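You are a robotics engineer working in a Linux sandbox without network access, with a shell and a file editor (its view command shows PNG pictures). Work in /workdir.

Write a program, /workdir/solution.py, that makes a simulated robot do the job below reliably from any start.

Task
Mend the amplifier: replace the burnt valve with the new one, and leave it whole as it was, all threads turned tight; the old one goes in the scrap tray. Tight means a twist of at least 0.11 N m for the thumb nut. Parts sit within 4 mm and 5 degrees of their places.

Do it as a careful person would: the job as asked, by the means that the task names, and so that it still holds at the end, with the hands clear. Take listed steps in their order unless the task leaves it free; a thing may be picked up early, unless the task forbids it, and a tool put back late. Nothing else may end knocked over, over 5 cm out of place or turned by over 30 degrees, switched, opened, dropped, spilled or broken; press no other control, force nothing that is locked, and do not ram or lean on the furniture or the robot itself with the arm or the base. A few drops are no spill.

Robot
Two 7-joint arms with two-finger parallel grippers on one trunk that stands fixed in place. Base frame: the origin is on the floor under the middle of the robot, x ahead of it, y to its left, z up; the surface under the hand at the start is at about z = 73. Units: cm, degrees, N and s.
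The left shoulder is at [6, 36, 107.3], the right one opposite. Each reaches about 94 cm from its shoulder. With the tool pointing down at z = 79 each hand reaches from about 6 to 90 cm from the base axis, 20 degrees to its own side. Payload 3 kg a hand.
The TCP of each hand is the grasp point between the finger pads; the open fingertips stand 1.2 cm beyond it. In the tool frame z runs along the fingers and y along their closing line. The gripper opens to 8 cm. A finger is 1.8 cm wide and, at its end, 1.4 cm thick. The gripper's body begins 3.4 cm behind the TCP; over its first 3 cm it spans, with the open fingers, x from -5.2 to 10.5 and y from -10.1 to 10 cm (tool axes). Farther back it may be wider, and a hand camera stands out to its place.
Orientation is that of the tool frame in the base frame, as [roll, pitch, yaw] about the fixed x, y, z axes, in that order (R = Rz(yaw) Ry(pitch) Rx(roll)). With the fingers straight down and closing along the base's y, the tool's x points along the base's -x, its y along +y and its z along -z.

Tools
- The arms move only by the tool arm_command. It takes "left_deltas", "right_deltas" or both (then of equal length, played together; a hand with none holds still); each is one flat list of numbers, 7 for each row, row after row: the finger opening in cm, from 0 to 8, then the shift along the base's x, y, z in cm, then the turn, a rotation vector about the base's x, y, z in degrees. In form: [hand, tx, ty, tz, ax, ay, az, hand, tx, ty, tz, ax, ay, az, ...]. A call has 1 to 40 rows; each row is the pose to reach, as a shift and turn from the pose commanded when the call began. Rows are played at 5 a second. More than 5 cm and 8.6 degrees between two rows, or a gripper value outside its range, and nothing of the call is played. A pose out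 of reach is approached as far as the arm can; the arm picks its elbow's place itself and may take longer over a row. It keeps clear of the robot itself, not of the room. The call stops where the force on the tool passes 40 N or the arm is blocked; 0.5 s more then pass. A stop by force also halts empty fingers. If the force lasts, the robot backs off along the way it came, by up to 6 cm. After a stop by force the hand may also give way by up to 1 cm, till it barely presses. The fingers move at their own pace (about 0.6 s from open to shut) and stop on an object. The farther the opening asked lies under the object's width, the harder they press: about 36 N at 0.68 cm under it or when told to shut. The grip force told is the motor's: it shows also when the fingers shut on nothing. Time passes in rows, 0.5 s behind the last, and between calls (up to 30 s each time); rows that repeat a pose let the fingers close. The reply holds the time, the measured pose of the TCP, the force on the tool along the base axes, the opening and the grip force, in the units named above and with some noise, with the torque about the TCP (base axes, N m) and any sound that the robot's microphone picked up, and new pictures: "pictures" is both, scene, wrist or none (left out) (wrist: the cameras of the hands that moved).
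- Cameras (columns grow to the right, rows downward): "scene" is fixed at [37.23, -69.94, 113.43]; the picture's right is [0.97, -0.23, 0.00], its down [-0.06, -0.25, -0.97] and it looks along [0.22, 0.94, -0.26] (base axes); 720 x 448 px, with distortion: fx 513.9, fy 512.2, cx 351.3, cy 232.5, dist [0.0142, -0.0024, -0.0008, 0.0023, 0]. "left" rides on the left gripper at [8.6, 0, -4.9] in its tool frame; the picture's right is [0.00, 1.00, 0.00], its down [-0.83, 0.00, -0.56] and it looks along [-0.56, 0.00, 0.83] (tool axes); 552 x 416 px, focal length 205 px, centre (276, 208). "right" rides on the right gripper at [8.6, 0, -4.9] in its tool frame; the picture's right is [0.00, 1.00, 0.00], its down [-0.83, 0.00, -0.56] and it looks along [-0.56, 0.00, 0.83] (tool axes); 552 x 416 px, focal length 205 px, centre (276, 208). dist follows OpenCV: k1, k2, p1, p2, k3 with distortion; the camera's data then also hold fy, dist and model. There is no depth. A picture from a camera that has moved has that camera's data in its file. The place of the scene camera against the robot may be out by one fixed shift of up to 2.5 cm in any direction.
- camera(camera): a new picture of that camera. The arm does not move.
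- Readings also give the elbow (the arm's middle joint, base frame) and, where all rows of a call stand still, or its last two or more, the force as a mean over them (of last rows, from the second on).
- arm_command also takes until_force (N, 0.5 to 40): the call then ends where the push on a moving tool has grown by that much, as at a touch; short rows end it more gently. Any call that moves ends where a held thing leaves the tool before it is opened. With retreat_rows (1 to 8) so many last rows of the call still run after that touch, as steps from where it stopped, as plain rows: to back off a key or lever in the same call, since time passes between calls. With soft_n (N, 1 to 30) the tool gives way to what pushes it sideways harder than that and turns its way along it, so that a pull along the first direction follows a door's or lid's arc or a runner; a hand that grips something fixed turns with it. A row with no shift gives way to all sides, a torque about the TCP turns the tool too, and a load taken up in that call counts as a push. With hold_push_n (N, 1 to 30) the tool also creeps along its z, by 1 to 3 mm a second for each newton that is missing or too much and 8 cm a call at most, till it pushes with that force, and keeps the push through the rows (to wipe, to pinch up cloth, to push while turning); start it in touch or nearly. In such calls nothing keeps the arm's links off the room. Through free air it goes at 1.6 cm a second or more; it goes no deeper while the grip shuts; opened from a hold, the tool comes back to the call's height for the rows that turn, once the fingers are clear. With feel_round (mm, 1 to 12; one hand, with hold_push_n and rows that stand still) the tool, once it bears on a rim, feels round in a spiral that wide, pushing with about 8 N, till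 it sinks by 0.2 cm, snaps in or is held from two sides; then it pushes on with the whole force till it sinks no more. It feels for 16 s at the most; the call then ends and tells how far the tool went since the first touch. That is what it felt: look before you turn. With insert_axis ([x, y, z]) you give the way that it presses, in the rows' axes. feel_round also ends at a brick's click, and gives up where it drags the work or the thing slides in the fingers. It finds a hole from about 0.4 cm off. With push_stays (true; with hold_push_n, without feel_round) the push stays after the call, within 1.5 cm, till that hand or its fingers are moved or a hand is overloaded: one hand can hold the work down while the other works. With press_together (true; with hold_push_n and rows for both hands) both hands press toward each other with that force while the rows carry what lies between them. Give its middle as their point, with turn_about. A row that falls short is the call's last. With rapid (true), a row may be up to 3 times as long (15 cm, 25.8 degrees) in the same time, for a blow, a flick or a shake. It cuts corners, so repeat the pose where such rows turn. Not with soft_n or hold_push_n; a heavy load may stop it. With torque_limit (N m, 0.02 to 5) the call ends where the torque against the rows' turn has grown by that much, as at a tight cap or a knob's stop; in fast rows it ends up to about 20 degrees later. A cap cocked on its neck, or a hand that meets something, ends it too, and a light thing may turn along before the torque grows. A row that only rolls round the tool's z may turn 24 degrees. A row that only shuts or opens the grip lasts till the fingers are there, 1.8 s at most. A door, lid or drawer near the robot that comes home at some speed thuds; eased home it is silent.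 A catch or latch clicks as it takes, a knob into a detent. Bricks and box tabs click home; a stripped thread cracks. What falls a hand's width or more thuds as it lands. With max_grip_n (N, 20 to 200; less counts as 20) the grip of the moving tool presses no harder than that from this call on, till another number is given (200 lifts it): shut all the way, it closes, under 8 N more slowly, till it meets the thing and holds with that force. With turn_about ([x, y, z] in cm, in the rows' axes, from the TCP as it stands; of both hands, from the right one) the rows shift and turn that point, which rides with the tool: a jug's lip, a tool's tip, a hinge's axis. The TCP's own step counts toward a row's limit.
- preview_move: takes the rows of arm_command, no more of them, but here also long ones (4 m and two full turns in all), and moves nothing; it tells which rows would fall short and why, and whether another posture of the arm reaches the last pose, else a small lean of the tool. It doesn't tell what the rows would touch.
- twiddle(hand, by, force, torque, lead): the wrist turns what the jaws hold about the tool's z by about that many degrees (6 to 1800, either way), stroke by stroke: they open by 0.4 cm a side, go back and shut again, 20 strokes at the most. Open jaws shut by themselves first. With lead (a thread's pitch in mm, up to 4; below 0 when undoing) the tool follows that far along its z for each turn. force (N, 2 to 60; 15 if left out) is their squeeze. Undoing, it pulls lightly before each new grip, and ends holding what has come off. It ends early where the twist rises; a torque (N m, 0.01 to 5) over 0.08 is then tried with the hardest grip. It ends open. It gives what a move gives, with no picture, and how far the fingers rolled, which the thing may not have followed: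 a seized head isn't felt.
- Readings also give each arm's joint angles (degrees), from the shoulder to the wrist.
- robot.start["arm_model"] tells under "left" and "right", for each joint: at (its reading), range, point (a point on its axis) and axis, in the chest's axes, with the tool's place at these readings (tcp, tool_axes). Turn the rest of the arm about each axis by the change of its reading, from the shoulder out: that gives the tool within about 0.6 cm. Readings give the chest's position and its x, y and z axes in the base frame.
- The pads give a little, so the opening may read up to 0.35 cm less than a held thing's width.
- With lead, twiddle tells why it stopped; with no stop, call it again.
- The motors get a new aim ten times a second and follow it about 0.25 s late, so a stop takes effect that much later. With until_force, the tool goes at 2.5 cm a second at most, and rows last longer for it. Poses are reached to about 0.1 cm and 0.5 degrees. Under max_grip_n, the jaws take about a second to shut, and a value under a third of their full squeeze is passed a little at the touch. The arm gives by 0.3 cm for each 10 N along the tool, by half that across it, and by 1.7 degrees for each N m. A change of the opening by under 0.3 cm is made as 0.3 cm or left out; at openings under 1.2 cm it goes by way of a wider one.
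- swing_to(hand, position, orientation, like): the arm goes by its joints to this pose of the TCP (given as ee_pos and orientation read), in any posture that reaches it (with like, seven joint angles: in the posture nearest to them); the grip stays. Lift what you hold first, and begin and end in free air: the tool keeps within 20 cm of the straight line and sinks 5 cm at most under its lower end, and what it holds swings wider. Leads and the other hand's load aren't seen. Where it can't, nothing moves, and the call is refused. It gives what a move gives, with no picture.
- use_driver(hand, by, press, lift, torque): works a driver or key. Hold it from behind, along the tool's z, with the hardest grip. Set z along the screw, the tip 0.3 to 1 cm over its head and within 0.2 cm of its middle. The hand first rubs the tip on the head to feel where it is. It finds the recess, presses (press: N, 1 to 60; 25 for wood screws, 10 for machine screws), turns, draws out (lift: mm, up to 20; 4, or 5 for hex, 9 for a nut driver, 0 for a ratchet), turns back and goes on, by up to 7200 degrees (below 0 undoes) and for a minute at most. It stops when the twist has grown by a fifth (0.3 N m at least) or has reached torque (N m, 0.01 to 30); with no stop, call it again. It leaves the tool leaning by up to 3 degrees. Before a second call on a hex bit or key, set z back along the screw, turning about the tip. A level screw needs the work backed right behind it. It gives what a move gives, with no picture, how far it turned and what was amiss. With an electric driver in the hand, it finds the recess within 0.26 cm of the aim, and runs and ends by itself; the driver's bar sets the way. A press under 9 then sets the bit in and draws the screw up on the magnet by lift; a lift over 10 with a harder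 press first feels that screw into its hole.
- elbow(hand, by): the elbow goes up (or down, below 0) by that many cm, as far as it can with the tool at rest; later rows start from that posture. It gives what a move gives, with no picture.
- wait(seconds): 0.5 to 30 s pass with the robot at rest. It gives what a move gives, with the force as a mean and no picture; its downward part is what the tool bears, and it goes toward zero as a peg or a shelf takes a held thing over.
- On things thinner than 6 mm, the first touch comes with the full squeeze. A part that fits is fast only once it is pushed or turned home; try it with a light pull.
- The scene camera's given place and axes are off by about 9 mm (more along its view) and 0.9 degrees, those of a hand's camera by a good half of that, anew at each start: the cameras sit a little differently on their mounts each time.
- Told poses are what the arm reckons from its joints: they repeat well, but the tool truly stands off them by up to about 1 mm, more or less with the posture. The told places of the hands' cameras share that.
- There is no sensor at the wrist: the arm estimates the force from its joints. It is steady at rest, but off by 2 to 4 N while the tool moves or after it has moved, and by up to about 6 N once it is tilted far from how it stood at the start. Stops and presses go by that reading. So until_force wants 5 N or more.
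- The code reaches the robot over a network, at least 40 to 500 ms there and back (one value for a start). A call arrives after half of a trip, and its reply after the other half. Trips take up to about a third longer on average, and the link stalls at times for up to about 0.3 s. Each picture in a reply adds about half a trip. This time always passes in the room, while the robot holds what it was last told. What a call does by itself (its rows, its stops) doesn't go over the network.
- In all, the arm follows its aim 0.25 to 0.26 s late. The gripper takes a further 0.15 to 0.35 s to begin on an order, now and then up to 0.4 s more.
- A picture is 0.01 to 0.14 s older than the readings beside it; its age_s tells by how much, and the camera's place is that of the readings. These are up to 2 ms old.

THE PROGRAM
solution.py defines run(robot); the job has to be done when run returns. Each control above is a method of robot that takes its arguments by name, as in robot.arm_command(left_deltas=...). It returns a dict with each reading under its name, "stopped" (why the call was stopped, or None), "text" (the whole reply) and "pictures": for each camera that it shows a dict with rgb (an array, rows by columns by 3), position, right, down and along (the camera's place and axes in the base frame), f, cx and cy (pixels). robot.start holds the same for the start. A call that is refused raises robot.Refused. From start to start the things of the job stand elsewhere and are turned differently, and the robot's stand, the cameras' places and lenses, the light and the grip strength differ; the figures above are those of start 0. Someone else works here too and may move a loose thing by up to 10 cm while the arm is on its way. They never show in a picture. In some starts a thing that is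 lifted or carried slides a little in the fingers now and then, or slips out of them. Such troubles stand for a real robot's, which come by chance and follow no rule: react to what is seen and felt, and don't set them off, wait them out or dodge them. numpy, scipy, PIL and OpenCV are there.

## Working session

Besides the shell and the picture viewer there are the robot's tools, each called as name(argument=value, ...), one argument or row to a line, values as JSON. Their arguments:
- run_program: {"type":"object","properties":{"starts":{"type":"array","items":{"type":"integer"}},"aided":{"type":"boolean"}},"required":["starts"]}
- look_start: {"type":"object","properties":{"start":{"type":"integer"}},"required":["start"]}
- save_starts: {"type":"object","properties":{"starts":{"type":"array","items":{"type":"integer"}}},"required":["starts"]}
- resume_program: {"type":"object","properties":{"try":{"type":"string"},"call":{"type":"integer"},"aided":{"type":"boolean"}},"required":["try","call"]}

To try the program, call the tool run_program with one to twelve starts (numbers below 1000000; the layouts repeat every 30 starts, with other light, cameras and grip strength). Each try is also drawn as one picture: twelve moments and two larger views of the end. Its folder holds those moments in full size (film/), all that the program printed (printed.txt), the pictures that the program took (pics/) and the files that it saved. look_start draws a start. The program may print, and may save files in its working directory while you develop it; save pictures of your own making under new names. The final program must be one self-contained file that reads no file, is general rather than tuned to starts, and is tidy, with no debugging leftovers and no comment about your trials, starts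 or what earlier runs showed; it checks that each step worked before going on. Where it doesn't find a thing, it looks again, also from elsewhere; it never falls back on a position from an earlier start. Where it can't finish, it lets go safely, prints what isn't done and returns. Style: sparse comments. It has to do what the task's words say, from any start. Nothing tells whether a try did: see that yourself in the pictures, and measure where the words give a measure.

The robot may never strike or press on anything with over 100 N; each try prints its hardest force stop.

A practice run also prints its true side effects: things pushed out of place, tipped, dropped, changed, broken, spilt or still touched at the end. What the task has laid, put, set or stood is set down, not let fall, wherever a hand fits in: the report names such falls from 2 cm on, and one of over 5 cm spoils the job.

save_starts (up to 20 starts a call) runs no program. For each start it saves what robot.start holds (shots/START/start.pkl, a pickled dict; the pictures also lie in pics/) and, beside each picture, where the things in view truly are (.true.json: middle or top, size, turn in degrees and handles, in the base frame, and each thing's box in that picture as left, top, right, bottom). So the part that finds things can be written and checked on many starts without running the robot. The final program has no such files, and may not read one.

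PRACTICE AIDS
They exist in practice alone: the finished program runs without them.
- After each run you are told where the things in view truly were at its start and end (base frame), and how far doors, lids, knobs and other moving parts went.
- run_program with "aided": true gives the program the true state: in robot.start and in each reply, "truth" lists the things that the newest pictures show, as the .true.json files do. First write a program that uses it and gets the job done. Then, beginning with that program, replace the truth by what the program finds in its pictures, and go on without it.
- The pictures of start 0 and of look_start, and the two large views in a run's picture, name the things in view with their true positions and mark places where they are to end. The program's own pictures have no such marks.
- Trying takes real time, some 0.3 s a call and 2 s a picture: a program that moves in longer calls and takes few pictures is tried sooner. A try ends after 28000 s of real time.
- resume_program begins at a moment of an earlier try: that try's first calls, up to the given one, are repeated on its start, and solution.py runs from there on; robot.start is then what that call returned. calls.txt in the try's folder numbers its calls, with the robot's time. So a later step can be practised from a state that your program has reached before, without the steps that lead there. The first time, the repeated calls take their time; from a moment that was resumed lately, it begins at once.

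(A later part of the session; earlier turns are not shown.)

```bash
cd /workdir && cat src/aided.py
```

```text
import json
LOG = open('log.txt', 'w'); META = open('meta.jsonl', 'w')
def log(*a): print(*a, file=LOG, flush=True)
NAMES = ('thumb nut', 'valve cage', 'valve', 'burnt valve', 'scrap tray', 'valve holder', 'valve amp')
class Job:
    def __init__(s, robot):
        s.robot = robot; s.L, s.R = Arm(robot, 'left'), Arm(robot, 'right'); s.n = 0
        s.T = {}; s.note(robot.start); s.parked = []
        s.amp = Place(s.T['valve cage'][0]['centre'])
        log('names', sorted(s.T))
    def note(s, r):
        s.now = {}
        for t in r['truth']: s.now.setdefault(t['name'], []).append(t)
        s.T.update(s.now)
    def look(s, A, tag, *show):
        r = s.robot.camera(camera=A.side); s.note(r); s.n += 1; s.pic = r['pictures'][A.side]
        print(json.dumps(dict(n=s.n, tag=tag, side=A.side, pos=A.pos.tolist(), rot=A.rot.tolist(), gap=A.gap, truth=r['truth'])), file=META, flush=True)
        for name in show:
            for t in s.now.get(name, []):
                d = np.array(t.get('centre', t.get('top'))) - A.pos
                if np.linalg.norm(d) < 9 or name != 'thumb nut' and name != 'valve': log(s.n, tag, name, t.get('centre'), 'tool', (A.rot.T @ d).round(1), 'yaw', t['yaw'], 'tilt', t['tilt'], 'gap', A.gap, 'q', A.joints.round().astype(int))
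    def brown(s, p):
        P = s.pic; q = np.array([P['right'], P['down'], P['along']]) @ (p - P['position']); u = (np.array([P['cx'], P['cy']]) + P['f'] * q[:2] / q[2]).round().astype(int)
        w = P['rgb'][u[1] - 4:u[1] + 5, u[0] - 4:u[0] + 5].reshape(-1, 3).astype(float) + 5
        return np.median(w[:, 0] / w[:, 1])
    def near(s, name, p):
        return min(s.now.get(name) or s.T[name], key=lambda t: np.linalg.norm(np.array(t['centre']) - p))
    def blocks(s, skip=()):
        B = [Block(s.amp, (-5.7, 10.8), (-12.6, 12.6), 79.3), Block(s.amp, (-7.5, -5), (-12.6, 12.6), 77.6), Block(s.amp, (-3.6, 10.8), (-10, 10), 90)]
        if 'valve holder' in s.T:
            h = s.T['valve holder'][0]; B.append(Block(Place(h['centre'], h['yaw']), (-3, 3), (-3, 3), 74.8))
        if 'scrap tray' in s.T:
            h = s.T['scrap tray'][0]; P = Place(h['centre'], h['yaw'])
            B += [Block(P, (-6.25, 6.25), sorted((k * 3.95, k * 4.25)), 76.2) for k in (1, -1)] + [Block(P, sorted((k * 5.95, k * 6.25)), (-4.25, 4.25), 76.2) for k in (1, -1)]
        return B + s.parked
    def clear(s, B, pos, rot, opening):
        pts = np.vstack([HAND, fingers(opening)]) @ rot.T + pos
        return min(min(b.distance(pts).min() for b in B), 3 * (pts[:, 2].min() - BENCH))
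    def spot(s, want, radius):
        B = s.blocks(); v = [t for t in s.T['valve'] if t['tilt'] > 10] or [s.lying]
        s.lying = v[0]
        g = np.array([level(want, 73) + [i, j, 0] for i in range(-10, 11) for j in range(-20, 21)]); g = g[g[:, 0] > 39]
        d = np.min([b.distance(g) for b in B] + [np.linalg.norm(g - level(v[0]['centre'], 73), axis=1) - 6], 0)
        g = g[d > radius]
        return g[np.argmin(np.linalg.norm(g - level(want, 73), axis=1))]
    def calibrate(s, A):
        for dy in (12, 28) if A is s.L else (-8, -24):
            A.travel(s.amp.at(-14, dy, 106), upright(0), 8.0); s.look(A, 'survey')
        m = s.amp.at(0, 6 * A.sign, 98)
        for q in (95, 20, -55, -130):
            A.go(m, upright(A.bearing(m) + A.sign * q)); s.look(A, 'calib')
    def strokes(s, A, axis, way, n, z):
        lo, hi = sorted(A.bearing(axis) + A.sign * q for q in (-130, 100))
        a, b = (lo, hi) if way > 0 else (hi, lo)
        for i in range(n):
            z0, z1 = (np.clip(z + way * 0.08 * 230 / 360 * k, 90.3, 90.82) for k in (i, i + 1))
            t = np.linspace(0, 1, 11)
            rows = [(1.1, level(axis, z0 + (z1 - z0) * u), upright(a + (b - a) * u)) for u in t]; rows += rows[-1:]
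            if i < n - 1:
                rows += [(2.8, level(axis, z1), upright(b + (a - b) * u)) for u in t]; rows += rows[-1:]
            r = A.play(rows)
            if r['stopped'] or 'heard' in r['text']: log('stroke', i, r['stopped'], [l for l in r['text'].split('\n') if 'heard' in l])
        log('strokes', A.pos, A.force, A.joints.round())
    def yaw0(s, A, axis, way):
        lo, hi = sorted(A.bearing(axis) + A.sign * q for q in (-130, 100))
        return lo if way > 0 else hi
    def nut_off(s, A, k):
        n = s.amp.at(*k, 89.5); y = s.yaw0(A, n, 1)
        A.travel(level(n, 96), upright(y), 3.2); s.look(A, 'nut_on', 'thumb nut'); n = np.array(s.near('thumb nut', n)['centre'])
        A.go(level(n, 90.3), opening=2.8, step=1.5); log('err', (A.pos - level(n, 90.3)).round(2))
        s.strokes(A, n, 1, 11, 90.3); A.held = 1.85
        r = A.move(A.aim + 1.5 * UP, step=0.3, until_force=8); log('pull', r['stopped'])
        A.go(level(n, 96)); s.look(A, 'nut_held', 'thumb nut')
        p = s.spot(s.amp.at(-17, k[1] * 1.2 + 8 + k[0]), 3.5)
        A.travel(level(p, 81), upright(0)); s.look(A, 'nut_spot', 'thumb nut')
        A.go(level(p, 75.2), step=2); log('down', A.touch(74.3)); A.release(3.0); A.go(level(p, 81)); s.look(A, 'nut_parked', 'thumb nut')
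        s.parked.append(Block(Place(p), (-1, 1), (-1, 1), 74.3)); s.nuts[k] = p
    def nut_on(s, A, k):
        p = s.nuts[k]
        A.travel(level(p, 81), upright(0), 3.2); s.look(A, 'nut_bench', 'thumb nut'); q = np.array(s.near('thumb nut', level(p, 73.6))['centre'])
        if apart(p, q) > 0.5: log('MOVED nut', p, q); A.go(level(q, 81))
        A.go(level(q, 74.45), step=1.5); log('grip', A.grip(1.85), A.gap)
        A.go(level(q, 81)); s.look(A, 'nut_held', 'thumb nut')
        n = s.amp.at(*k, 89.5); y = s.yaw0(A, n, -1)
        A.travel(level(n, 96), upright(y)); s.look(A, 'stud', 'thumb nut')
        A.go(level(n, 92), step=1.5); s.look(A, 'stud2'); z = A.touch(90.6, step=0.15); log('touch', z, A.pos, A.force)
        if z and z > 91.05:
            r = A.play([(A.opening, A.aim, A.aim_rot)] * 3, hold_push_n=8, feel_round=4); log('feel', r['stopped'], A.pos)
        A.held = None
        s.strokes(A, n, -1, 12, 90.72); A.release(2.8); A.go(level(n, 96)); s.look(A, 'nut_done', 'thumb nut')
    def cage_off(s):
        A = s.L; c = s.amp.at(); A.travel(level(c, 98), upright(-90), 4.0); s.look(A, 'cage_on', 'valve cage')
        A.go(level(c, 91.4), step=1.5); log('grip', A.grip(0.95), A.gap); s.look(A, 'cage_gripped')
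        A.go(level(c, 104), step=1.0); s.look(A, 'cage_held', 'valve cage')
        s.cage = p = s.amp.at(-1, 28); A.go(level(p, 104), step=2.5); s.look(A, 'cage_spot', 'valve cage')
        A.go(level(p, 86), step=2); log('down', A.touch(84.9)); A.release(4); A.go(level(p, 92)); s.look(A, 'cage_parked', 'valve cage')
        s.parked.append(Block(Place(p), (-4, 4), (-10, 10), 86))
    def cage_on(s):
        A = s.L; p = s.cage; A.travel(level(p, 92), upright(-90), 4.0); s.look(A, 'cage_bench', 'valve cage'); t = s.T['valve cage'][0]
        if apart(p, t['centre']) > 0.5: log('MOVED cage')
        p = t['centre']; A.go(level(p, 92), upright(t['yaw'])); A.go(level(p, 85.2), step=1.5); log('grip', A.grip(0.95), A.gap)
        A.go(level(p, 104), step=2); s.look(A, 'cage_held', 'valve cage'); c = s.amp.at()
        A.go(level(c, 104), upright(-90), step=2.5); s.look(A, 'cage_over', 'valve cage')
        log('way', A.touch(93.2, step=0.5)); s.look(A, 'cage_near', 'valve cage'); log('down', A.touch(91.1)); A.release(4); A.go(level(c, 98)); s.look(A, 'cage_done', 'valve cage')
    def damper_off(s):
        A = s.L; c = s.amp.at(0, -1.7); A.travel(level(c, 95), upright(-90), 5.5); s.look(A, 'damper_on'); log(sorted(s.now))
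        s.dn = [n for n in s.now if 'damp' in n][0]; s.look(A, 'damper_on', s.dn)
        A.go(level(c, 87.6), step=1.5); log('grip', A.grip(3.96), A.gap)
        A.go(level(c, 95), step=1.0); s.look(A, 'damper_held', s.dn)
        s.damper = p = s.spot(s.amp.at(-16, 30), 7); A.travel(level(p, 82), upright(0)); s.look(A, 'damper_spot', s.dn)
        A.go(level(p, 75), step=2); log('down', A.touch(73.9)); A.release(5.5); A.go(level(p, 83)); s.look(A, 'damper_parked', s.dn)
        s.parked.append(Block(Place(p), (-5, 5), (-2, 2), 74.5))
    def damper_on(s):
        A = s.L; p = s.damper; A.travel(level(p, 83), upright(0), 5.5); s.look(A, 'damper_bench', s.dn); t = s.T[s.dn][0]
        if apart(p, t['centre']) > 0.5: log('MOVED damper')
        p = t['centre']; A.go(level(p, 83), upright(wrap(t['yaw'], 180))); A.go(level(p, 74.4), step=1.5); log('grip', A.grip(3.96), A.gap)
        A.go(level(p, 83), step=2); s.look(A, 'damper_held', s.dn); c = s.amp.at(0, -1.7)
        A.travel(level(c, 95), upright(-90)); s.look(A, 'damper_over', s.dn)
        A.go(level(c, 89.5), step=1.5); log('down', A.touch(87.3)); A.release(5.5); A.go(level(c, 95)); s.look(A, 'damper_done', s.dn)
    def burnt(s):
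        A, S = s.L, s.R; A.travel(s.amp.at(0, -1.7, 96), upright(0), 8.0); s.look(A, 'valves')
        b = s.amp.at(0, -4.6); A.go(level(b, 96), upright(-90), 4.4); s.look(A, 'burnt', 'burnt valve')
        A.go(level(b, 85.55), step=1.5); log('grip', A.grip(2.9), A.gap)
        A.go(level(b, 88), step=0.3); A.go(level(b, 99), step=2); s.look(A, 'burnt_held', 'burnt valve')
        H = np.array([45, 0, 102.]); A.go(H, upright(0)); s.look(A, 'burnt_held', 'burnt valve')
        side = spin(X, 90) @ upright(90); v = H - 4.4 * UP
        S.go(v - 12 * Y, side, 5.0); s.look(S, 'side12', 'burnt valve'); S.go(v - 5 * Y, step=2); s.look(S, 'side5')
        r = S.move(v, step=0.5, until_force=8); log('in', r['stopped'], S.grip(3.1), S.gap)
        A.release(4.2); A.go(H + 7 * UP, step=1.5); s.look(A, 'top7'); s.look(S, 'side_held', 'burnt valve'); A.go([45, 30, 109])
        S.go(v - 8 * Y); S.go(v - 12 * Y, upright(90)); s.look(S, 'lying_held', 'burnt valve')
        t = s.T['scrap tray'][0]; S.go(level(t['centre'], 96) - 3 * X, upright(0)); s.look(S, 'tray', 'scrap tray'); t = s.T['scrap tray'][0]
        B = s.blocks(); best = None
        for flip, skew, roll, dx, dy, lift in product((0, 180), (0, -10, 10), (0, -10, 10), (0, -1, 1), (0, -0.5, 0.5), (0, 0.6, 1.2)):
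            y = t['yaw'] + flip + skew; a = spin(UP, y) @ X
            p = Place(t['centre'], t['yaw']).at(dx, dy, 75.0 + lift) - 2.05 * a; R = spin(a, roll) @ upright(y)
            c = min(s.clear(B, p, R, 3.8), 0.6) - 0.004 * abs(skew) - 0.008 * abs(roll) - 0.2 * lift - 0.05 * abs(dx) - 0.02 * abs(dy) - 0.005 * max(0, abs(S.wrist(p, y) + 15) - 115)
            if best is None or c > best[0]: best = c, p, R, (flip, skew, roll, dx, dy, lift)
        c, p, R, k = best; log('tray', round(c, 2), k)
        S.travel(p + 8 * UP, R); s.look(S, 'tray_over', 'burnt valve', 'scrap tray'); S.go(p + 3.5 * UP); log('down', S.touch(p[2] - 0.15, step=0.3), p); S.release(3.8); S.go(p + 10 * UP, step=1.5); s.look(S, 'tray_done', 'burnt valve')
    def new(s):
        A, S = s.L, s.R
        for attempt in range(5):
            t = s.lying; c = np.array(t['centre'])
            S.travel(level(c, 96) + 2 * X, upright(0), 8.0); s.look(S, 'find'); S.go(rot=upright(90)); s.look(S, 'find')
            s.lying = t = [t for t in s.T['valve'] if t['tilt'] > 10][0]
            if apart(c, t['centre']) > 0.5: log('MOVED valve', c, t['centre'])
            c = np.array(t['centre']); log(t); h = max((t['yaw'] - 90, t['yaw'] + 90), key=lambda h: s.brown(c - 2.05 * spin(UP, h) @ X)); a = spin(UP, h) @ X; B = s.blocks(); best = None
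            for along, flip, skew, roll in product((-2.05, -1, 0, 1, 2, 3), (0, 180), range(-40, 41, 10), (0, -12, 12)):
                g = (3.3 + 1.8 * abs(np.sin(np.radians(skew)))) / np.cos(np.radians(skew)) + 1.0
                R = spin(UP, skew) @ spin(a, roll) @ upright(h + flip); p = level(c, 74.55) + along * a - R[:, 2] * (0.7 if roll else 0)
                handy = along == -2.05 and flip == 0 and skew == 0 and roll == 0
                v = min(s.clear(B, p, R, g), 0.7) + 0.25 * handy - 0.004 * abs(skew) - 0.015 * abs(roll) - 0.02 * abs(along) - 0.02 * max(0, abs(S.wrist(p, h + flip + skew) + 35) - 140)
                if best is None or v > best[0]: best = v, p, R, g, handy, (along, flip, skew, roll)
            v, p, R, g, handy, k = best; log('grasp', round(v, 2), k, round(s.clear(B, p, R, g), 2))
            S.travel(p + 8 * UP, R, g); s.look(S, 'hover', 'valve')
            t2 = [t for t in s.T['valve'] if t['tilt'] > 10][0]
            if apart(c, t2['centre']) > 0.5: log('MOVED valve late', c, t2['centre']); s.lying = t2; continue
            S.go(p + 3.5 * UP); log('down', S.touch(p[2], step=0.4)); log('grip', S.grip(3.05), S.gap); S.go(p + 8 * UP, step=1.5); s.look(S, 'lying_held', 'valve')
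            if handy: break
            q = s.spot(s.amp.at(-17, -14), 7); y = 180 * (k[1] == 180)
            R = upright(S.easy_yaw(q, [y + 60])) if 0 else upright(60 if not k[1] else -120)
            S.travel(level(q, 76), R); log('down', S.touch(74.4)); S.release(4.4); S.go(level(q, 83)); s.look(S, 'relaid', 'valve')
            s.lying = [t for t in s.T['valve'] if t['tilt'] > 10][0]
        H = np.array([45, 0, 102.]); side = spin(X, 90) @ upright(90); v = H - 4.4 * UP
        S.travel(v - 12 * Y, upright(90)); S.go(v - 6 * Y, side); S.go(v); s.look(S, 'side_held', 'valve')
        A.travel(H + 7 * UP, upright(0), 4.6); s.look(A, 'top7', 'valve'); A.go(H + 3.8 * UP); s.look(A, 'top4')
        log('down', A.touch(H[2], step=0.5), A.grip(2.9), A.gap); S.release(4.6); S.go(v - 5 * Y, step=1.5); s.look(S, 'side5'); S.go(v - 12 * Y); s.look(S, 'side12'); s.look(A, 'new_held', 'valve'); S.rest()
        b = s.amp.at(0, -4.6); A.go(level(b, 100), upright(-90)); s.look(A, 'socket', 'valve'); A.go(level(b, 89), step=1.5); s.look(A, 'socket2', 'valve')
        A.go(level(b, 87.5)); z = A.touch(85.3); log('touch', z, A.force)
        r = A.move(level(A.aim, 84.6), step=0.15, until_force=28); log('press', A.pos, A.force, r['stopped'], [l for l in r['text'].split('\n') if 'heard' in l])
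        A.move(A.pos); A.release(4.4); A.go(level(b, 96), step=1.5); s.look(A, 'new_done', 'valve')
    def run(s):
        s.nuts = {}
        K = {s.R: [(-2.8, -8.8), (2.8, -8.8)], s.L: [(-2.8, 8.8), (2.8, 8.8)]}
        s.L.rest()
        for A in (s.R, s.L):
            s.calibrate(A)
            for k in K[A]: s.nut_off(A, k)
            if A is s.R: A.rest()
        s.cage_off(); s.damper_off(); s.burnt(); s.new(); s.damper_on(); s.cage_on()
        for A in (s.L, s.R):
            for k in K[A]: s.nut_on(A, k)
            A.rest()

def run(robot):
    old = Arm.play
    def play(self, poses, **o):
        try: r = old(self, poses, **o)
        except Dropped: log('DROP', self.pos, self.gap); raise
        if r['stopped']: log('  stop', self.side, r['time_s'], self.pos, r['stopped'][:150])
        return r
    Arm.play = play
    rd = Arm.read
    def read(self, r):
        if 'heard' in r['text'] or 'left the' in (r['stopped'] or ''): log('  heard', r['time_s'], r['stopped'], [l for l in r['text'].split('\n') if 'heard' in l])
        return rd(self, r)
    Arm.read = read
    job = Job(robot)
    try: job.run()
    except Setback as e:
        log('SETBACK', e); print('setback', e); robot.wait(seconds=3)
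        for A in (job.L, job.R): job.look(A, 'fail', *NAMES)
        robot.camera(camera='scene')
```

```bash
cd /workdir && cat t1.py ev.py data.py; cat t9.py t12.py; ls runs; ls runs/015_start0 runs/015_start0/pics | head -30; cat runs/015_start0/log.txt | cut -c1-170 | head -120
```

```text
from ev import *
NUT=[("brass",1,circle(0.62,0,8)),("brass",-0.6,circle(1.25,0,12)),("brass",-0.15,circle(0,0,1))]
def ff(v,p,z):
    n,sh=fit(v,lambda n:[level(n,z)+circle(n[2],0)],[*p.xy,1.0],np.array([.5,.5,.1]),(2,1.5)); return Place(n),sh
for r in ('015_start0','015_start10','015_start19','015_start25'):
  M=load('runs/'+r); C=np.array(tr(M[0],'valve cage')[0]['centre'])
  for side in ('right','left'):
    obs=[]
    for m in M:
        if m['side']==side and m['tag'] in('calib','survey'):
            v=View(pic(m),np.zeros(6))
            for k,(dx,dy) in enumerate(product((-2.8,2.8),(-8.8,8.8))):
                n=level(C,90.2)+[dx,dy,0]
                if side=='left' and dy<0: continue
                if not v.inside(v.project(n),15): continue
                p,s=search([v],NUT,n,1.5,0.2,[0]); q,sh=ff(v,p,90.2)
                if s>0.5 and sh>0.75: obs.append((v,k,v.project(q.at(z=90.2)),s,sh))
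    S=grid((-2.8,2.8),(-8.8,8.8),[0])
    def res(x):
        out=[]
        for v,k,u,*_ in obs:
            v.remount(x[:6]); out+=list(v.project(Place(x[6:8],x[8]).at(*S[k,:2],x[9]))-u)
        return np.array(out+list(0.3*x[:6]/0.5)+[0.3*(x[9]-90.2)/0.06])
    o=least_squares(res,[0]*6+[C[0],C[1],0,90.2],loss='soft_l1',f_scale=0.4); x=o.x
    print(r,side,len(obs),'mount',x[:6].round(2),'amp',(x[6:8]-C[:2]).round(2),x[8:].round(2),'rms',np.sqrt(np.mean(o.fun[:-7]**2)).round(2),'min s',round(min(o[3] for o in obs),2),round(min(o[4] for o in obs),2))
    np.save(f'runs/{r}/mount_{side}.npy',x[:6]); E=[]
    for m in M:
        if m['side']==side and m['tag'] in('nut_on','nut_done','nut_parked','nut_bench'):
            v=View(pic(m),x[:6]); t=min(tr(m,'thumb nut'),key=lambda t:apart(t['centre'],m['pos'])); z=90.2 if t['centre'][2]>80 else 74.3
            p,s=search([v],NUT,level(m['pos'],z),1.5,0.2,[0]); q,sh=ff(v,p,z)
            E.append('%s%.2f,%.2f(%.1f %.1f)'%(m['tag'][4],*(q.xy-t['centre'][:2]),s,sh))
    print('   ',' '.join(E))
import runpy,sys
from data import *
from mont import mont
G={}
exec(''.join(open(f'src/{f}.py').read() for f in ('core','room','see')+(('things',) if os.path.exists('src/things.py') else ())),G)
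globals().update({k:v for k,v in G.items() if not k.startswith('__')})
def tr(m,name): return [t for t in m['truth'] if t['name']==name]
def draw(view,parts,centre,w=60,size=280,col=(0,0,255)):
    u=view.project(np.array(centre,float)); s=size/w
    im=cv2.warpAffine(view.picture['rgb'][...,::-1],np.array([[s,0,size/2-s*u[0]],[0,s,size/2-s*u[1]]]),(size,size),flags=cv2.INTER_CUBIC)
    for p in parts:
        h=cv2.convexHull(np.float32((view.project(p)-u)*s+size/2)); cv2.polylines(im,[np.int32(h*16)],True,col,1,cv2.LINE_AA,4)
    return im
import json,glob,numpy as np,cv2,os
def load(run):
    metas=[json.loads(l) for l in open(f'{run}/meta.jsonl')]
    files=[f for f in sorted(glob.glob(f'{run}/pics/*.png'),key=lambda f:int(os.path.basename(f).split('_')[0])) if not os.path.basename(f).startswith('000') and 'scene' not in f]
    for m,f in zip(metas,files):
        assert m['side'] in f,(m,f)
        m['file']=f; m['run']=run
    return metas
def pic(m):
    P=json.load(open(m['file'].replace('.png','.json'))); P['rgb']=cv2.imread(m['file'])[...,::-1].copy(); return P
def show(run,ns,out='v/a.png',cols=3,scale=1.0):
    from mont import mont
    M={m['n']:m for m in load(run)}
    mont([M[n]['file'] for n in ns],out,cols,scale,[f"{n} {M[n]['tag']}" for n in ns])
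if __name__=='__main__':
    import sys
    show('runs/'+sys.argv[1],[int(x) for x in sys.argv[4:]],cols=int(sys.argv[2]),scale=float(sys.argv[3]))
from ev import *
LYING=spin(Y,90)
ims=[]
for r,n,h in (('015_start0',53,124.5),('015_start0',55,48.3),('015_start0',52,124.5),('015_start0',51,124.5),('015_start10',51,262),('015_start10',52,262),('015_start10',53,262),('015_start10',58,54)):
    m={m['n']:m for m in load('runs/'+r)}[n]; v=View(pic(m),np.load(f"runs/{r}/mount_{m['side']}.npy"))
    c=np.array([t for t in tr(m,'valve') if t['tilt']>10][0]['centre']); P=Place(c,h)
    xs=np.arange(-5.5,5.5,0.025); ys=np.arange(-2.5,2.5,0.025)
    pts=level(c,74.55)+grid(xs,ys,[0])@spin(UP,h).T
    a=v.sample(v.rgb,v.project(pts)).reshape(len(xs),len(ys),3)[...,::-1].clip(0,255).astype(np.uint8).copy()
    b=v.sample(np.uint8(255*np.dstack([v.classes['grey'],v.classes['bench'],v.classes['brown']])),v.project(pts)).reshape(len(xs),len(ys),3).astype(np.uint8).copy()
    for im in (a,b):
        for x in range(-5,6): cv2.line(im,(0,int((x+5.5)*40)),(14,int((x+5.5)*40)),(0,255,255))
        for y in (-1.5,-1,0,1,1.5): cv2.line(im,(int((y+2.5)*40),0),(int((y+2.5)*40),440),(0,200,255) if y else (255,255,255),1) if im is b else 0
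    ims.append(np.vstack([a,b]))
mont(ims,'v/a.png',8)
from ev import *
ims=[]
BASE=[cylinder(1.57,-3.2,-1.0),cylinder(0.45,-4.4,-3.2)]
for r in ('015_start0','015_start10','015_start25'):
  for m in load('runs/'+r):
    if m['tag'] in ('side12','side5','side_held','lying_held') and not (r[-2:]=='25' and m['n']>47):
        pos,rot=np.array(m['pos']),np.array(m['rot']); T=tr(m,'valve')+tr(m,'burnt valve')
        if not T: continue
        t=min(T,key=lambda t:np.linalg.norm(t['centre']-pos)); c=np.array(t['centre'])
        v=View(pic(m),np.load(f"runs/{r}/mount_{m['side']}.npy"))
        if m['tag'] in('side12','side5'): p0,R=np.array([45,0,99.7]),np.eye(3)
        else: R=rot@spin(Y,-90); p0=pos+2.1*R[:,2]
        if np.linalg.norm(p0-c)>1.5: continue
        p,Q,s=fit_free(v,BASE,p0,R,('dark',''),leeway=(.5,.1,.5,2,5,1))
        print(r[9:],m['n'],m['tag'],(R.T@(p-c)).round(2),Rotation.from_matrix(R.T@Q).as_rotvec(degrees=True).round(1),round(s,2),t['tilt'],m['gap'])
        ims.append(draw(v,[p+x@Q.T for x in BASE],p0-2*R[:,2],205*9/np.linalg.norm(p0-v.origin),270))
mont(ims[:24],'v/a.png',6)
003_start7
004_start0
005_start0
006_start0
007_start0
007_start1
007_start10
007_start19
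008_start0
009_start0
010_start0
011_start0
012_start0
013_start0
013_start2
013_start3
013_start4
013_start5
013_start8
014_start0
014_start2
014_start3
014_start8
015_start0
015_start10
015_start19
015_start25
runs/015_start0:
calls.txt
film
film.png
log.txt
meta.jsonl
mount_left.npy
mount_right.npy
pics
printed.txt
solution.py

runs/015_start0/pics:
000_left.json
000_left.png
000_right.json
000_right.png
000_scene.json
000_scene.png
003_right.json
003_right.png
006_right.json
006_right.png
008_right.json
008_right.png
010_right.json
010_right.png
013_right.json
013_right.png
015_right.json
names ['burnt valve', 'covered pickup', 'guitar bridge', 'open-coil pickup', 'scrap', 'scrap tray', 'tailpiece', 'thumb nut', 'valve', 'valve amp', 'valve cage', 'valve h
7 nut_on thumb nut [55.8, 0.2, 89.5] tool [-0.  -0.   6.5] yaw -90.0 tilt 0 gap 3.2 q [ 28  19   8 111  -3  50 102]
7 nut_on thumb nut [61.4, 0.2, 89.5] tool [-2.5  5.   6.5] yaw -90.0 tilt 0 gap 3.2 q [ 28  19   8 111  -3  50 102]
err [ 0.01 -0.04  0.02]
strokes [55.75  0.18 90.8 ] [0.1 0.7 0. ] [  -7.   32.   46.  111.  -31.   49. -110.]
pull None
8 nut_held thumb nut [55.8, 0.2, 95.3] tool [-0.  -0.   0.7] yaw -89.0 tilt 0 gap 1.86 q [ -10   27   50  110  -26   54 -113]
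8 nut_held thumb nut [61.4, 0.2, 89.5] tool [ 5.4 -1.4  6.5] yaw -90.0 tilt 0 gap 1.86 q [ -10   27   50  110  -26   54 -113]
9 nut_spot thumb nut [41.5, 3.7, 80.2] tool [0.1 0.  0.7] yaw 105.0 tilt 0 gap 1.86 q [ 20  27  26 129 -25  28  66]
down None
10 nut_parked thumb nut [41.6, 3.6, 73.6] tool [-0.  -0.   7.4] yaw 105.0 tilt 0 gap 2.97 q [ 21  27  25 129 -24  28  65]
11 nut_on thumb nut [61.4, 0.2, 89.5] tool [0.1 0.  6.5] yaw -90.0 tilt 0 gap 3.27 q [ 16  28  20  99 -11  56 107]
err [ 0.01 -0.01  0.03]
strokes [61.35  0.17 90.81] [0.1 1.8 0.1] [ -14.   48.   57.   98.  -45.   61. -104.]
pull None
12 nut_held thumb nut [61.4, 0.2, 95.3] tool [ 0.  -0.   0.7] yaw -78.0 tilt 0 gap 1.91 q [ -15   44   60   97  -41   65 -106]
13 nut_spot thumb nut [41.5, 9.2, 80.2] tool [ 0.1 -0.   0.7] yaw 119.0 tilt 0 gap 1.89 q [ 19  34  32 120 -32  34  74]
down None
14 nut_parked thumb nut [41.5, 9.2, 73.6] tool [ 0.1 -0.   7.3] yaw 119.0 tilt 0 gap 2.99 q [ 19  34  32 120 -32  34  74]
21 nut_on thumb nut [55.8, 17.8, 89.5] tool [ 0.  -0.   6.5] yaw -90.0 tilt 0 gap 3.24 q [ -12    6   32  129   -5   45 -126]
21 nut_on thumb nut [61.4, 17.8, 89.5] tool [4.9 2.8 6.5] yaw -90.0 tilt 0 gap 3.24 q [ -12    6   32  129   -5   45 -126]
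err [ 0.02 -0.09 -0.05]
strokes [55.78 17.8  90.8 ] [-0.2  1.3  1. ] [ 19.  11.   1. 131.  -0.  38. 100.]
pull None
22 nut_held thumb nut [55.8, 17.8, 95.2] tool [-0.   0.   0.8] yaw -74.0 tilt 0 gap 1.89 q [ 19   6   1 129   0  45 100]
22 nut_held thumb nut [61.4, 17.8, 89.5] tool [-1.  -5.5  6.5] yaw -90.0 tilt 0 gap 1.89 q [ 19   6   1 129   0  45 100]
23 nut_spot thumb nut [41.6, 24.7, 80.3] tool [ 0.  -0.1  0.7] yaw -154.0 tilt 0 gap 1.89 q [ 21   8  -3 160   2  12  16]
  stop left 282.7 [41.61 24.72 74.42] stopped in row 6 (left hand): the force on the tool changed by as much as was asked; the commanded pose now lies on the row's line, 
down 74.42
24 nut_parked thumb nut [41.6, 24.7, 73.6] tool [-0.1 -0.1  7.3] yaw -154.0 tilt 0 gap 2.99 q [ 22   8  -4 160   2  12  16]
25 nut_on thumb nut [61.4, 17.8, 89.5] tool [0.  0.  6.5] yaw -90.0 tilt 0 gap 3.29 q [  24   14   -6  118    2   48 -131]
err [ 0.04 -0.01 -0.02]
strokes [61.39 17.8  90.79] [ 0.7 -1.  -0.1] [ 60.  25. -43. 119.  24.  45.  84.]
pull None
26 nut_held thumb nut [61.4, 17.9, 95.3] tool [-0.   0.   0.7] yaw -83.0 tilt 0 gap 1.91 q [ 62  19 -46 118  18  50  88]
27 nut_spot thumb nut [41.6, 30.4, 80.2] tool [-0.   0.   0.8] yaw -165.0 tilt 0 gap 1.91 q [ 65  11 -47 160  35  14 -16]
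  stop left 369.2 [41.57 30.38 74.38] stopped in row 6 (left hand): the force on the tool changed by as much as was asked; the commanded pose now lies on the row's line, 
down 74.38
28 nut_parked thumb nut [41.6, 30.4, 73.6] tool [-0.   0.1  7.4] yaw -165.0 tilt 0 gap 3.01 q [ 63  11 -46 161  33  14 -14]
29 cage_on valve cage [58.6, 9.0, 85.5] tool [ 0.1  0.1 12.5] yaw -90.0 tilt 0 gap 4.0 q [ 79  22 -56 115  23  55 -78]
grip True 0.92
31 cage_held valve cage [58.6, 9.0, 98.1] tool [-0.  -0.   5.9] yaw -90.0 tilt 0 gap 0.92 q [ 82  17 -59 111  17  61 -74]
32 cage_spot valve cage [57.6, 37.0, 98.2] tool [0.  0.  5.8] yaw -90.0 tilt 0 gap 0.92 q [ 75 -13 -74 127 -15  58 -80]
  stop left 392.0 [57.61 36.99 85.25] stopped in row 7 (left hand): the force on the tool changed by as much as was asked; the commanded pose now lies on the row's line, 
down 85.25
33 cage_parked valve cage [57.6, 37.0, 79.3] tool [ 0.  -0.  12.7] yaw -90.0 tilt 0 gap 4.03 q [  61   17  -62  133   23   42 -107]
['burnt valve', 'covered pickup', 'leaflet', 'open-coil pickup', 'scrap', 'scrap tray', 'thumb nut', 'valve', 'valve amp', 'valve cage', 'valve damper', 'valve holder']
35 damper_on valve damper [58.6, 7.3, 87.3] tool [-0.1 -0.   7.7] yaw -90.0 tilt 0 gap 5.52 q [ 77  26 -52 114  26  52 -79]
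grip True 3.93
36 damper_held valve damper [58.6, 7.3, 94.7] tool [-0.   0.   0.3] yaw -90.0 tilt 0 gap 3.93 q [ 77  26 -52 114  26  52 -79]
37 damper_spot valve damper [42.6, 39.0, 81.7] tool [ 0.  -0.   0.3] yaw 0.0 tilt 0 gap 3.93 q [ 112  -11 -124  160  -33   16   18]
  stop left 414.9 [42.55 39.04 74.22] stopped in row 6 (left hand): the force on the tool changed by as much as was asked; the commanded pose now lies on the row's line, 
down 74.22
38 damper_parked valve damper [42.7, 39.0, 73.7] tool [0.  0.1 9.3] yaw 0.0 tilt 0 gap 5.54 q [  95  -14 -109  159  -40   20   24]
40 burnt burnt valve [58.6, 4.4, 83.3] tool [-0.1 -0.1 12.7] yaw -90.0 tilt 0 gap 4.39 q [ 66  23 -38 111  17  52 -70]
grip True 2.9
  heard 432.0 None ['heard: pop']
41 burnt_held burnt valve [58.7, 4.4, 96.7] tool [-0.   0.   2.3] yaw -90.0 tilt 0 gap 2.9 q [ 66  20 -38 109  14  56 -69]
42 burnt_held burnt valve [45.1, -0.1, 99.7] tool [-0.  -0.1  2.3] yaw 0.0 tilt 0 gap 2.9 q [ 88   1 -45 126   1  54  42]
43 side12 burnt valve [45.1, 0.0, 99.7] tool [-2.1 -0.1 12.1] yaw 0.0 tilt 0 gap 4.97 q [  18    8  -12  148   96   89 -156]
in None True 3.08
46 side_held burnt valve [44.9, 0.0, 99.7] tool [-2.1  0.1  0.1] yaw 0.0 tilt 0 gap 3.08 q [  26   12   -3  143  112   80 -156]
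47 lying_held burnt valve [45.0, -9.9, 97.6] tool [-2.1 -0.  -0. ] yaw 0.0 tilt 89 gap 3.08 q [ 18  -8  14 143   3  45 -61]
48 tray scrap tray [68.3, -14.0, 74.6] tool [-3.1  0.  21.4] yaw -90.0 tilt 0 gap 3.08 q [ 16  21   5 107  -2  52  22]
tray 0.55 (180, 0, 0, 0, 0, 0)
49 tray_over burnt valve [68.3, -13.9, 82.9] tool [-2.2 -0.   0. ] yaw 0.0 tilt 90 gap 3.08 q [  5  38  14 103 -13  41 -64]
49 tray_over scrap tray [68.3, -14.0, 74.6] tool [-2.1 -0.   8.3] yaw -90.0 tilt 0 gap 3.08 q [  5  38  14 103 -13  41 -64]
down None [ 68.3  -16.05  75.  ]
50 tray_done burnt valve [68.5, -13.9, 74.9] tool [-2.2 -0.2 10.1] yaw 0.0 tilt 92 gap 3.77 q [  4  36  15 103 -13  43 -64]
{'name': 'valve', 'centre': [45.6, -5.2, 74.5], 'size': [3.2, 3.2, 8.8], 'yaw': 46.0, 'tilt': 92, 'foot_top_z': [72.6, 76.5]}
grasp 0.56 (3, 0, 20, 0) 0.76
53 hover valve [45.6, -5.2, 74.5] tool [2.8 1.  8. ] yaw 46.0 tilt 92 gap 5.2 q [  22   19   17  137  -14   25 -105]
down None
grip True 2.92
54 lying_held valve [46.5, -5.2, 82.6] tool [ 3.6  0.6 -0.1] yaw 65.0 tilt 92 gap 2.92 q [  20   19   19  137  -14   25 -105]
down None
{'name': 'valve', 'centre': [38.2, -19.9, 74.5], 'size': [3.2, 3.2, 8.8], 'yaw': -30.0, 'tilt': 92, 'foot_top_z': [72.6, 76.5]}
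grasp 0.91 (-2.05, 0, 0, 0) 1.05
58 hover valve [38.2, -19.9, 74.5] tool [-2.1 -0.   8. ] yaw -30.0 tilt 92 gap 4.3 q [  1   1  23 166  -2  13 -34]
down None
grip True 3.22
59 lying_held valve [38.4, -19.9, 82.5] tool [-2.2 -0.3  0. ] yaw -26.0 tilt 92 gap 3.22 q [ -3   1  27 166  -2  13 -34]
60 side_held valve [45.1, -0.1, 99.8] tool [-2.2 -0.2 -0.1] yaw -80.0 tilt 6 gap 3.22 q [  13   12   11  142  110   78 -157]
down None True 2.88
65 new_held valve [45.1, -0.1, 99.8] tool [-0.  -0.1  2.3] yaw -80.0 tilt 6 gap 2.88 q [ 86   1 -44 126   1  54  42]
66 socket valve [58.6, 4.3, 97.8] tool [-0.1 -0.1  2.2] yaw -170.0 tilt 6 gap 2.88 q [ 68  20 -41 109  15  57 -69]
67 socket2 valve [58.6, 10.2, 83.3] tool [ 5.8 -0.1  5.7] yaw -90.0 tilt 0 gap 2.88 q [ 64  30 -35 112  24  45 -74]
67 socket2 valve [58.7, 4.3, 86.8] tool [-0.1  0.   2.2] yaw -170.0 tilt 6 gap 2.88 q [ 64  30 -35 112  24  45 -74]
  stop left 555.9 [58.75  4.36 86.68] stopped in row 8 (left hand): the force on the tool changed by as much as was asked; the commanded pose now lies on the row's line, 
touch 86.68 [ 1.1 -0.3  1.3]
  heard 559.7 stopped in row 15 (left hand): the force on the tool changed by as much as was asked; the commanded pose now lies on the row's line, as far along as the too
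  stop left 559.7 [58.54  4.66 85.45] stopped in row 15 (left hand): the force on the tool changed by as much as was asked; the commanded pose now lies on the row's line,
press [58.54  4.66 85.45] [-2.9  1.4  4.8] stopped in row 15 (left hand): the force on the tool changed by as much as was asked; the commanded pose now lies on the row's 
69 damper_bench valve damper [42.7, 39.0, 73.7] tool [-0.1  0.1  9.2] yaw 0.0 tilt 0 gap 5.45 q [ 57   6 -58 161  18  17 -18]
grip True 3.93
70 damper_held valve damper [42.7, 38.9, 82.3] tool [ 0.1 -0.   0.6] yaw 0.0 tilt 0 gap 3.93 q [ 55   6 -55 161  17  17 -17]
71 damper_over valve damper [58.7, 7.3, 94.4] tool [0.1 0.1 0.6] yaw -90.0 tilt 0 gap 3.93 q [ 69  23 -43 114  20  51 -75]
  stop left 587.2 [58.66  7.21 87.88] stopped in row 12 (left hand): the force on the tool changed by as much as was asked; the commanded pose now lies on the row's line,
down 87.88
72 damper_done valve damper [58.7, 7.3, 87.3] tool [0.  0.1 7.7] yaw -90.0 tilt 0 gap 5.54 q [ 68  22 -42 114  19  51 -74]
73 cage_bench valve cage [57.6, 37.0, 79.3] tool [-0.  -0.  12.7] yaw -90.0 tilt 0 gap 4.05 q [  55   14  -56  133   17   40 -104]
grip True 0.92
74 cage_held valve cage [57.6, 37.0, 98.2] tool [-0.   0.   5.8] yaw -90.0 tilt 0 gap 0.92 q [ 61  -7 -60 127  -8  56 -86]
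75 cage_over valve cage [58.6, 8.9, 98.2] tool [-0.   0.   5.7] yaw -90.0 tilt 0 gap 0.92 q [ 71  13 -47 112  10  60 -70]
way None
76 cage_near valve cage [58.6, 8.9, 87.4] tool [-0.1  0.   5.8] yaw -90.0 tilt 0 gap 0.92 q [ 67  23 -42 117  20  48 -76]
down None
77 cage_done valve cage [58.7, 9.0, 85.5] tool [-0.   0.1 12.5] yaw -90.0 tilt 0 gap 4.03 q [ 68  18 -43 115  15  53 -73]
78 nut_bench thumb nut [41.6, 24.7, 73.6] tool [ 0.  -0.1  7.4] yaw -154.0 tilt 0 gap 3.22 q [ 63  11 -39 159  28  14  -3]
grip True 1.89
79 nut_held thumb nut [41.6, 24.7, 80.2] tool [0.  0.  0.8] yaw -154.0 tilt 1 gap 1.89 q [ 62  11 -38 159  28  14  -2]
80 stud thumb nut [55.8, 17.8, 95.2] tool [-0.   0.   0.8] yaw -74.0 tilt 1 gap 1.89 q [ 60   7 -41 129   7  46  95]
  stop left 634.1 [55.79 17.77 91.22] stopped in row 8 (left hand): the force on the tool changed by as much as was asked; the commanded pose now lies on the row's line, 
touch 91.22 [55.79 17.77 91.22] [ 0.6 -0.4  0.3]
  stop left 640.3 [55.78 17.81 90.78] stopped in row 3 (left hand): it sank and bears again, or is held from two sides; the commanded pose is now the measured one
feel stopped in row 3 (left hand): it sank and bears again, or is held from two sides; the commanded pose is now the measured one [55.78 17.81 90.78]
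strokes [55.78 17.84 90.27] [ 0.8 -0.6  1.6] [  30.   12.  -10.  131.    3.   37. -132.]
82 nut_done thumb nut [55.8, 17.8, 89.5] tool [-0.1  0.   6.5] yaw -108.0 tilt 0 gap 2.76 q [  30    6  -10  130    1   45 -131]
83 nut_bench thumb nut [41.6, 30.4, 73.6] tool [-0.1 -0.   7.4] yaw -165.0 tilt 0 gap 3.17 q [ 14   6  -5 162   2  12   7]
grip True 1.91
```

View /workdir/start0/pics/000_scene.png

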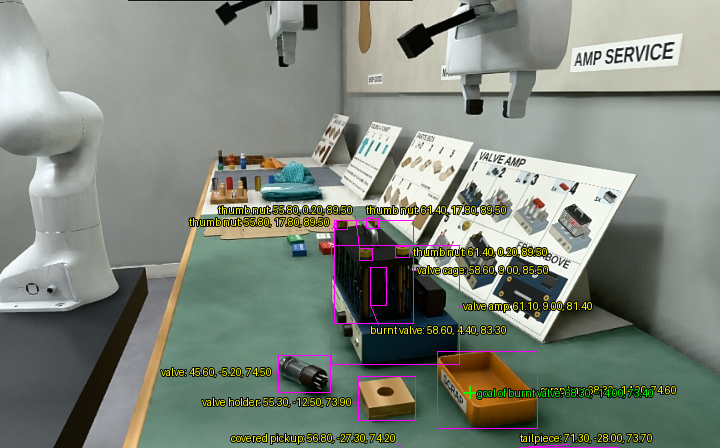

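```bash
cd /workdir && python3 data.py 015_start0 3 0.9 1 2 15 16 9 33 39 35 51 && cat t8.py t10.py t11.py
```

```text
from ev import *
import time,pickle
LYING=spin(Y,90)
def valve(rb=1.53,b0=-3.2,b1=-1.0,rg=1.17,g1=3.4): return [cylinder(rb,b0,b1)@LYING.T,np.vstack([cylinder(rg,b1,g1),circle(0.6,4.2)])@LYING.T]
MARKS=[("brown",1,grid((-2.7,-2.0,-1.3),(-1,0,1),[0])),("grey",1,grid((0.3,1.2,2.1,3),(-0.7,0,0.7),[0])),
       ("bench",0.7,np.vstack([grid((-2.5,-1,0.5,2,3.5),(-2.3,2.3),[0]),grid((-5.6,5.6),(-1,0,1),[0])]))]
ims=[]
for r in ('015_start0','015_start10','015_start19','015_start25'):
  for m in load('runs/'+r):
    if m['tag'] in ('survey','find','hover','relaid') and (m['side']=='right'):
        T=[t for t in tr(m,'valve') if t['tilt']>10]
        if not T or r.endswith('25') and m['n']>58: continue
        c=np.array(T[0]['centre']); v=View(pic(m),np.load(f"runs/{r}/mount_{m['side']}.npy")); t0=time.time()
        p,s=search([v],MARKS,[55,-5,74.55],35,0.8,np.arange(0,360,12.0)); t1=time.time()-t0
        q,sh=fit_flat(v,valve(),p,74.55,('brown','other'),False)
        print(r[9:],m['n'],m['tag'],'search',(p.xy-c[:2]).round(2),round(p.yaw,1),round(s,2),'fit',(q.xy-c[:2]).round(2),round(q.yaw,1),round(sh,2),'truth',T[0]['yaw'],round(t1,1))
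        if m['tag'] in('hover','relaid') or m['n'] in (51,52): ims.append(draw(v,[q.at(z=74.55)+x@spin(UP,q.yaw).T for x in valve()],c,205*12/np.linalg.norm(c-v.origin),330))
mont(ims[:15],'v/a.png',5)
from ev import *
import time
ims=[]
for r in ('015_start0','015_start10','015_start19','015_start25'):
  for m in load('runs/'+r):
    for K,name,tags,top in ((CAGE,'valve cage',('survey','cage_on','cage_parked','cage_bench','cage_done','top7'),-3.4),(DAMPER,'valve damper',('damper_on','damper_parked','damper_bench','damper_done','top7'),-.7),(TRAY,'scrap tray',('survey','tray','tray_done','tray_over'),-1.6)):
        if m['tag'] not in tags or not tr(m,name) or m['tag']=='survey' and m['n'] not in (1,2): continue
        if r[-2:] in ('10','19') and K is not TRAY and m['tag'] not in ('survey','top7'): continue
        t=tr(m,name)[0]; c=np.array(t['centre']); v=View(pic(m),np.load(f"runs/{r}/mount_{m['side']}.npy"))
        floor=BENCH if t['foot_top_z'][0]<74 else {CAGE:79.2,DAMPER:86.5}[K]
        t0=time.time(); p,a,s=K.spot(v,c+[3.3,-4.1,0],25,floor)
        print(r[9:],m['n'],m['tag'],K.name,(p.xy-c[:2]).round(2),round(wrap(p.yaw-t['yaw'],180),1),round(a,2),round(s,2),round(time.time()-t0,1))
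        if K is TRAY or apart(p.xy,c)>0.25: ims.append(draw(v,[p.at(z=floor+K.height)+x@spin(UP,p.yaw).T for x in K.pieces],p.at(z=floor+K.height),205*(18 if K is TRAY else 30)/np.linalg.norm(c-v.origin),270))
mont(ims[:24],'v/a.png',6)
from ev import *
ims=[]
FLIP=np.diag([-1.,1,-1])
NUTP=[np.vstack([cylinder(0.98,-0.85,0),circle(0.6,-1.3)]),circle(0.24,0),circle(0.98,0)]
VP=[cylinder(1.57,-3.2,-1.0),np.vstack([cylinder(1.45,-1.0,3.4),circle(1.1,4.1),circle(.5,4.4)])]
for r in ('015_start0','015_start10','015_start25'):
  for m in load('runs/'+r):
    for name,tags,pieces,cols,dz,top in (('thumb nut',('nut_held','stud','nut_spot'),NUTP,('olive','dark',''),-0.1,0.65),('valve',('new_held','socket'),VP,('brown',''),-2.3,0),('burnt valve',('burnt_held',),VP,('dark',''),-2.3,0)):
        if m['tag'] not in tags or not tr(m,name): continue
        if name=='thumb nut' and (r[-2:]!='t0' and m['n']>10 or 12<m['n']<79 or m['n'] in(84,85)) or r[-2:]=='25' and m['n']>60: continue
        pos,rot=np.array(m['pos']),np.array(m['rot']); t=min(tr(m,name),key=lambda t:np.linalg.norm(t['centre']-pos)); c=np.array(t['centre'])+top*UP
        v=View(pic(m),np.load(f"runs/{r}/mount_{m['side']}.npy")); R=rot@FLIP; out=[]
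        for e in (0,1):
            R0=R@spin(Y,4*e)
            p,Q,s=fit_free(v,pieces,pos+dz*UP+e*R@[0.2,0,-0.2],R0,cols,leeway=(.5,.1,.5,1,5,1))
            out.append(f"{(R.T@(p-c)).round(2)} {Rotation.from_matrix(R.T@Q).as_rotvec(degrees=True).round(1)} {s:.2f}")
        print(r[9:],m['n'],m['tag'],*out,t['tilt'])
        ims.append(draw(v,[p+x@Q.T for x in pieces],p+UP*(name!='thumb nut'),{'thumb nut':80}.get(name,220),270))
mont(ims[-18:],'v/a.png',6)
```

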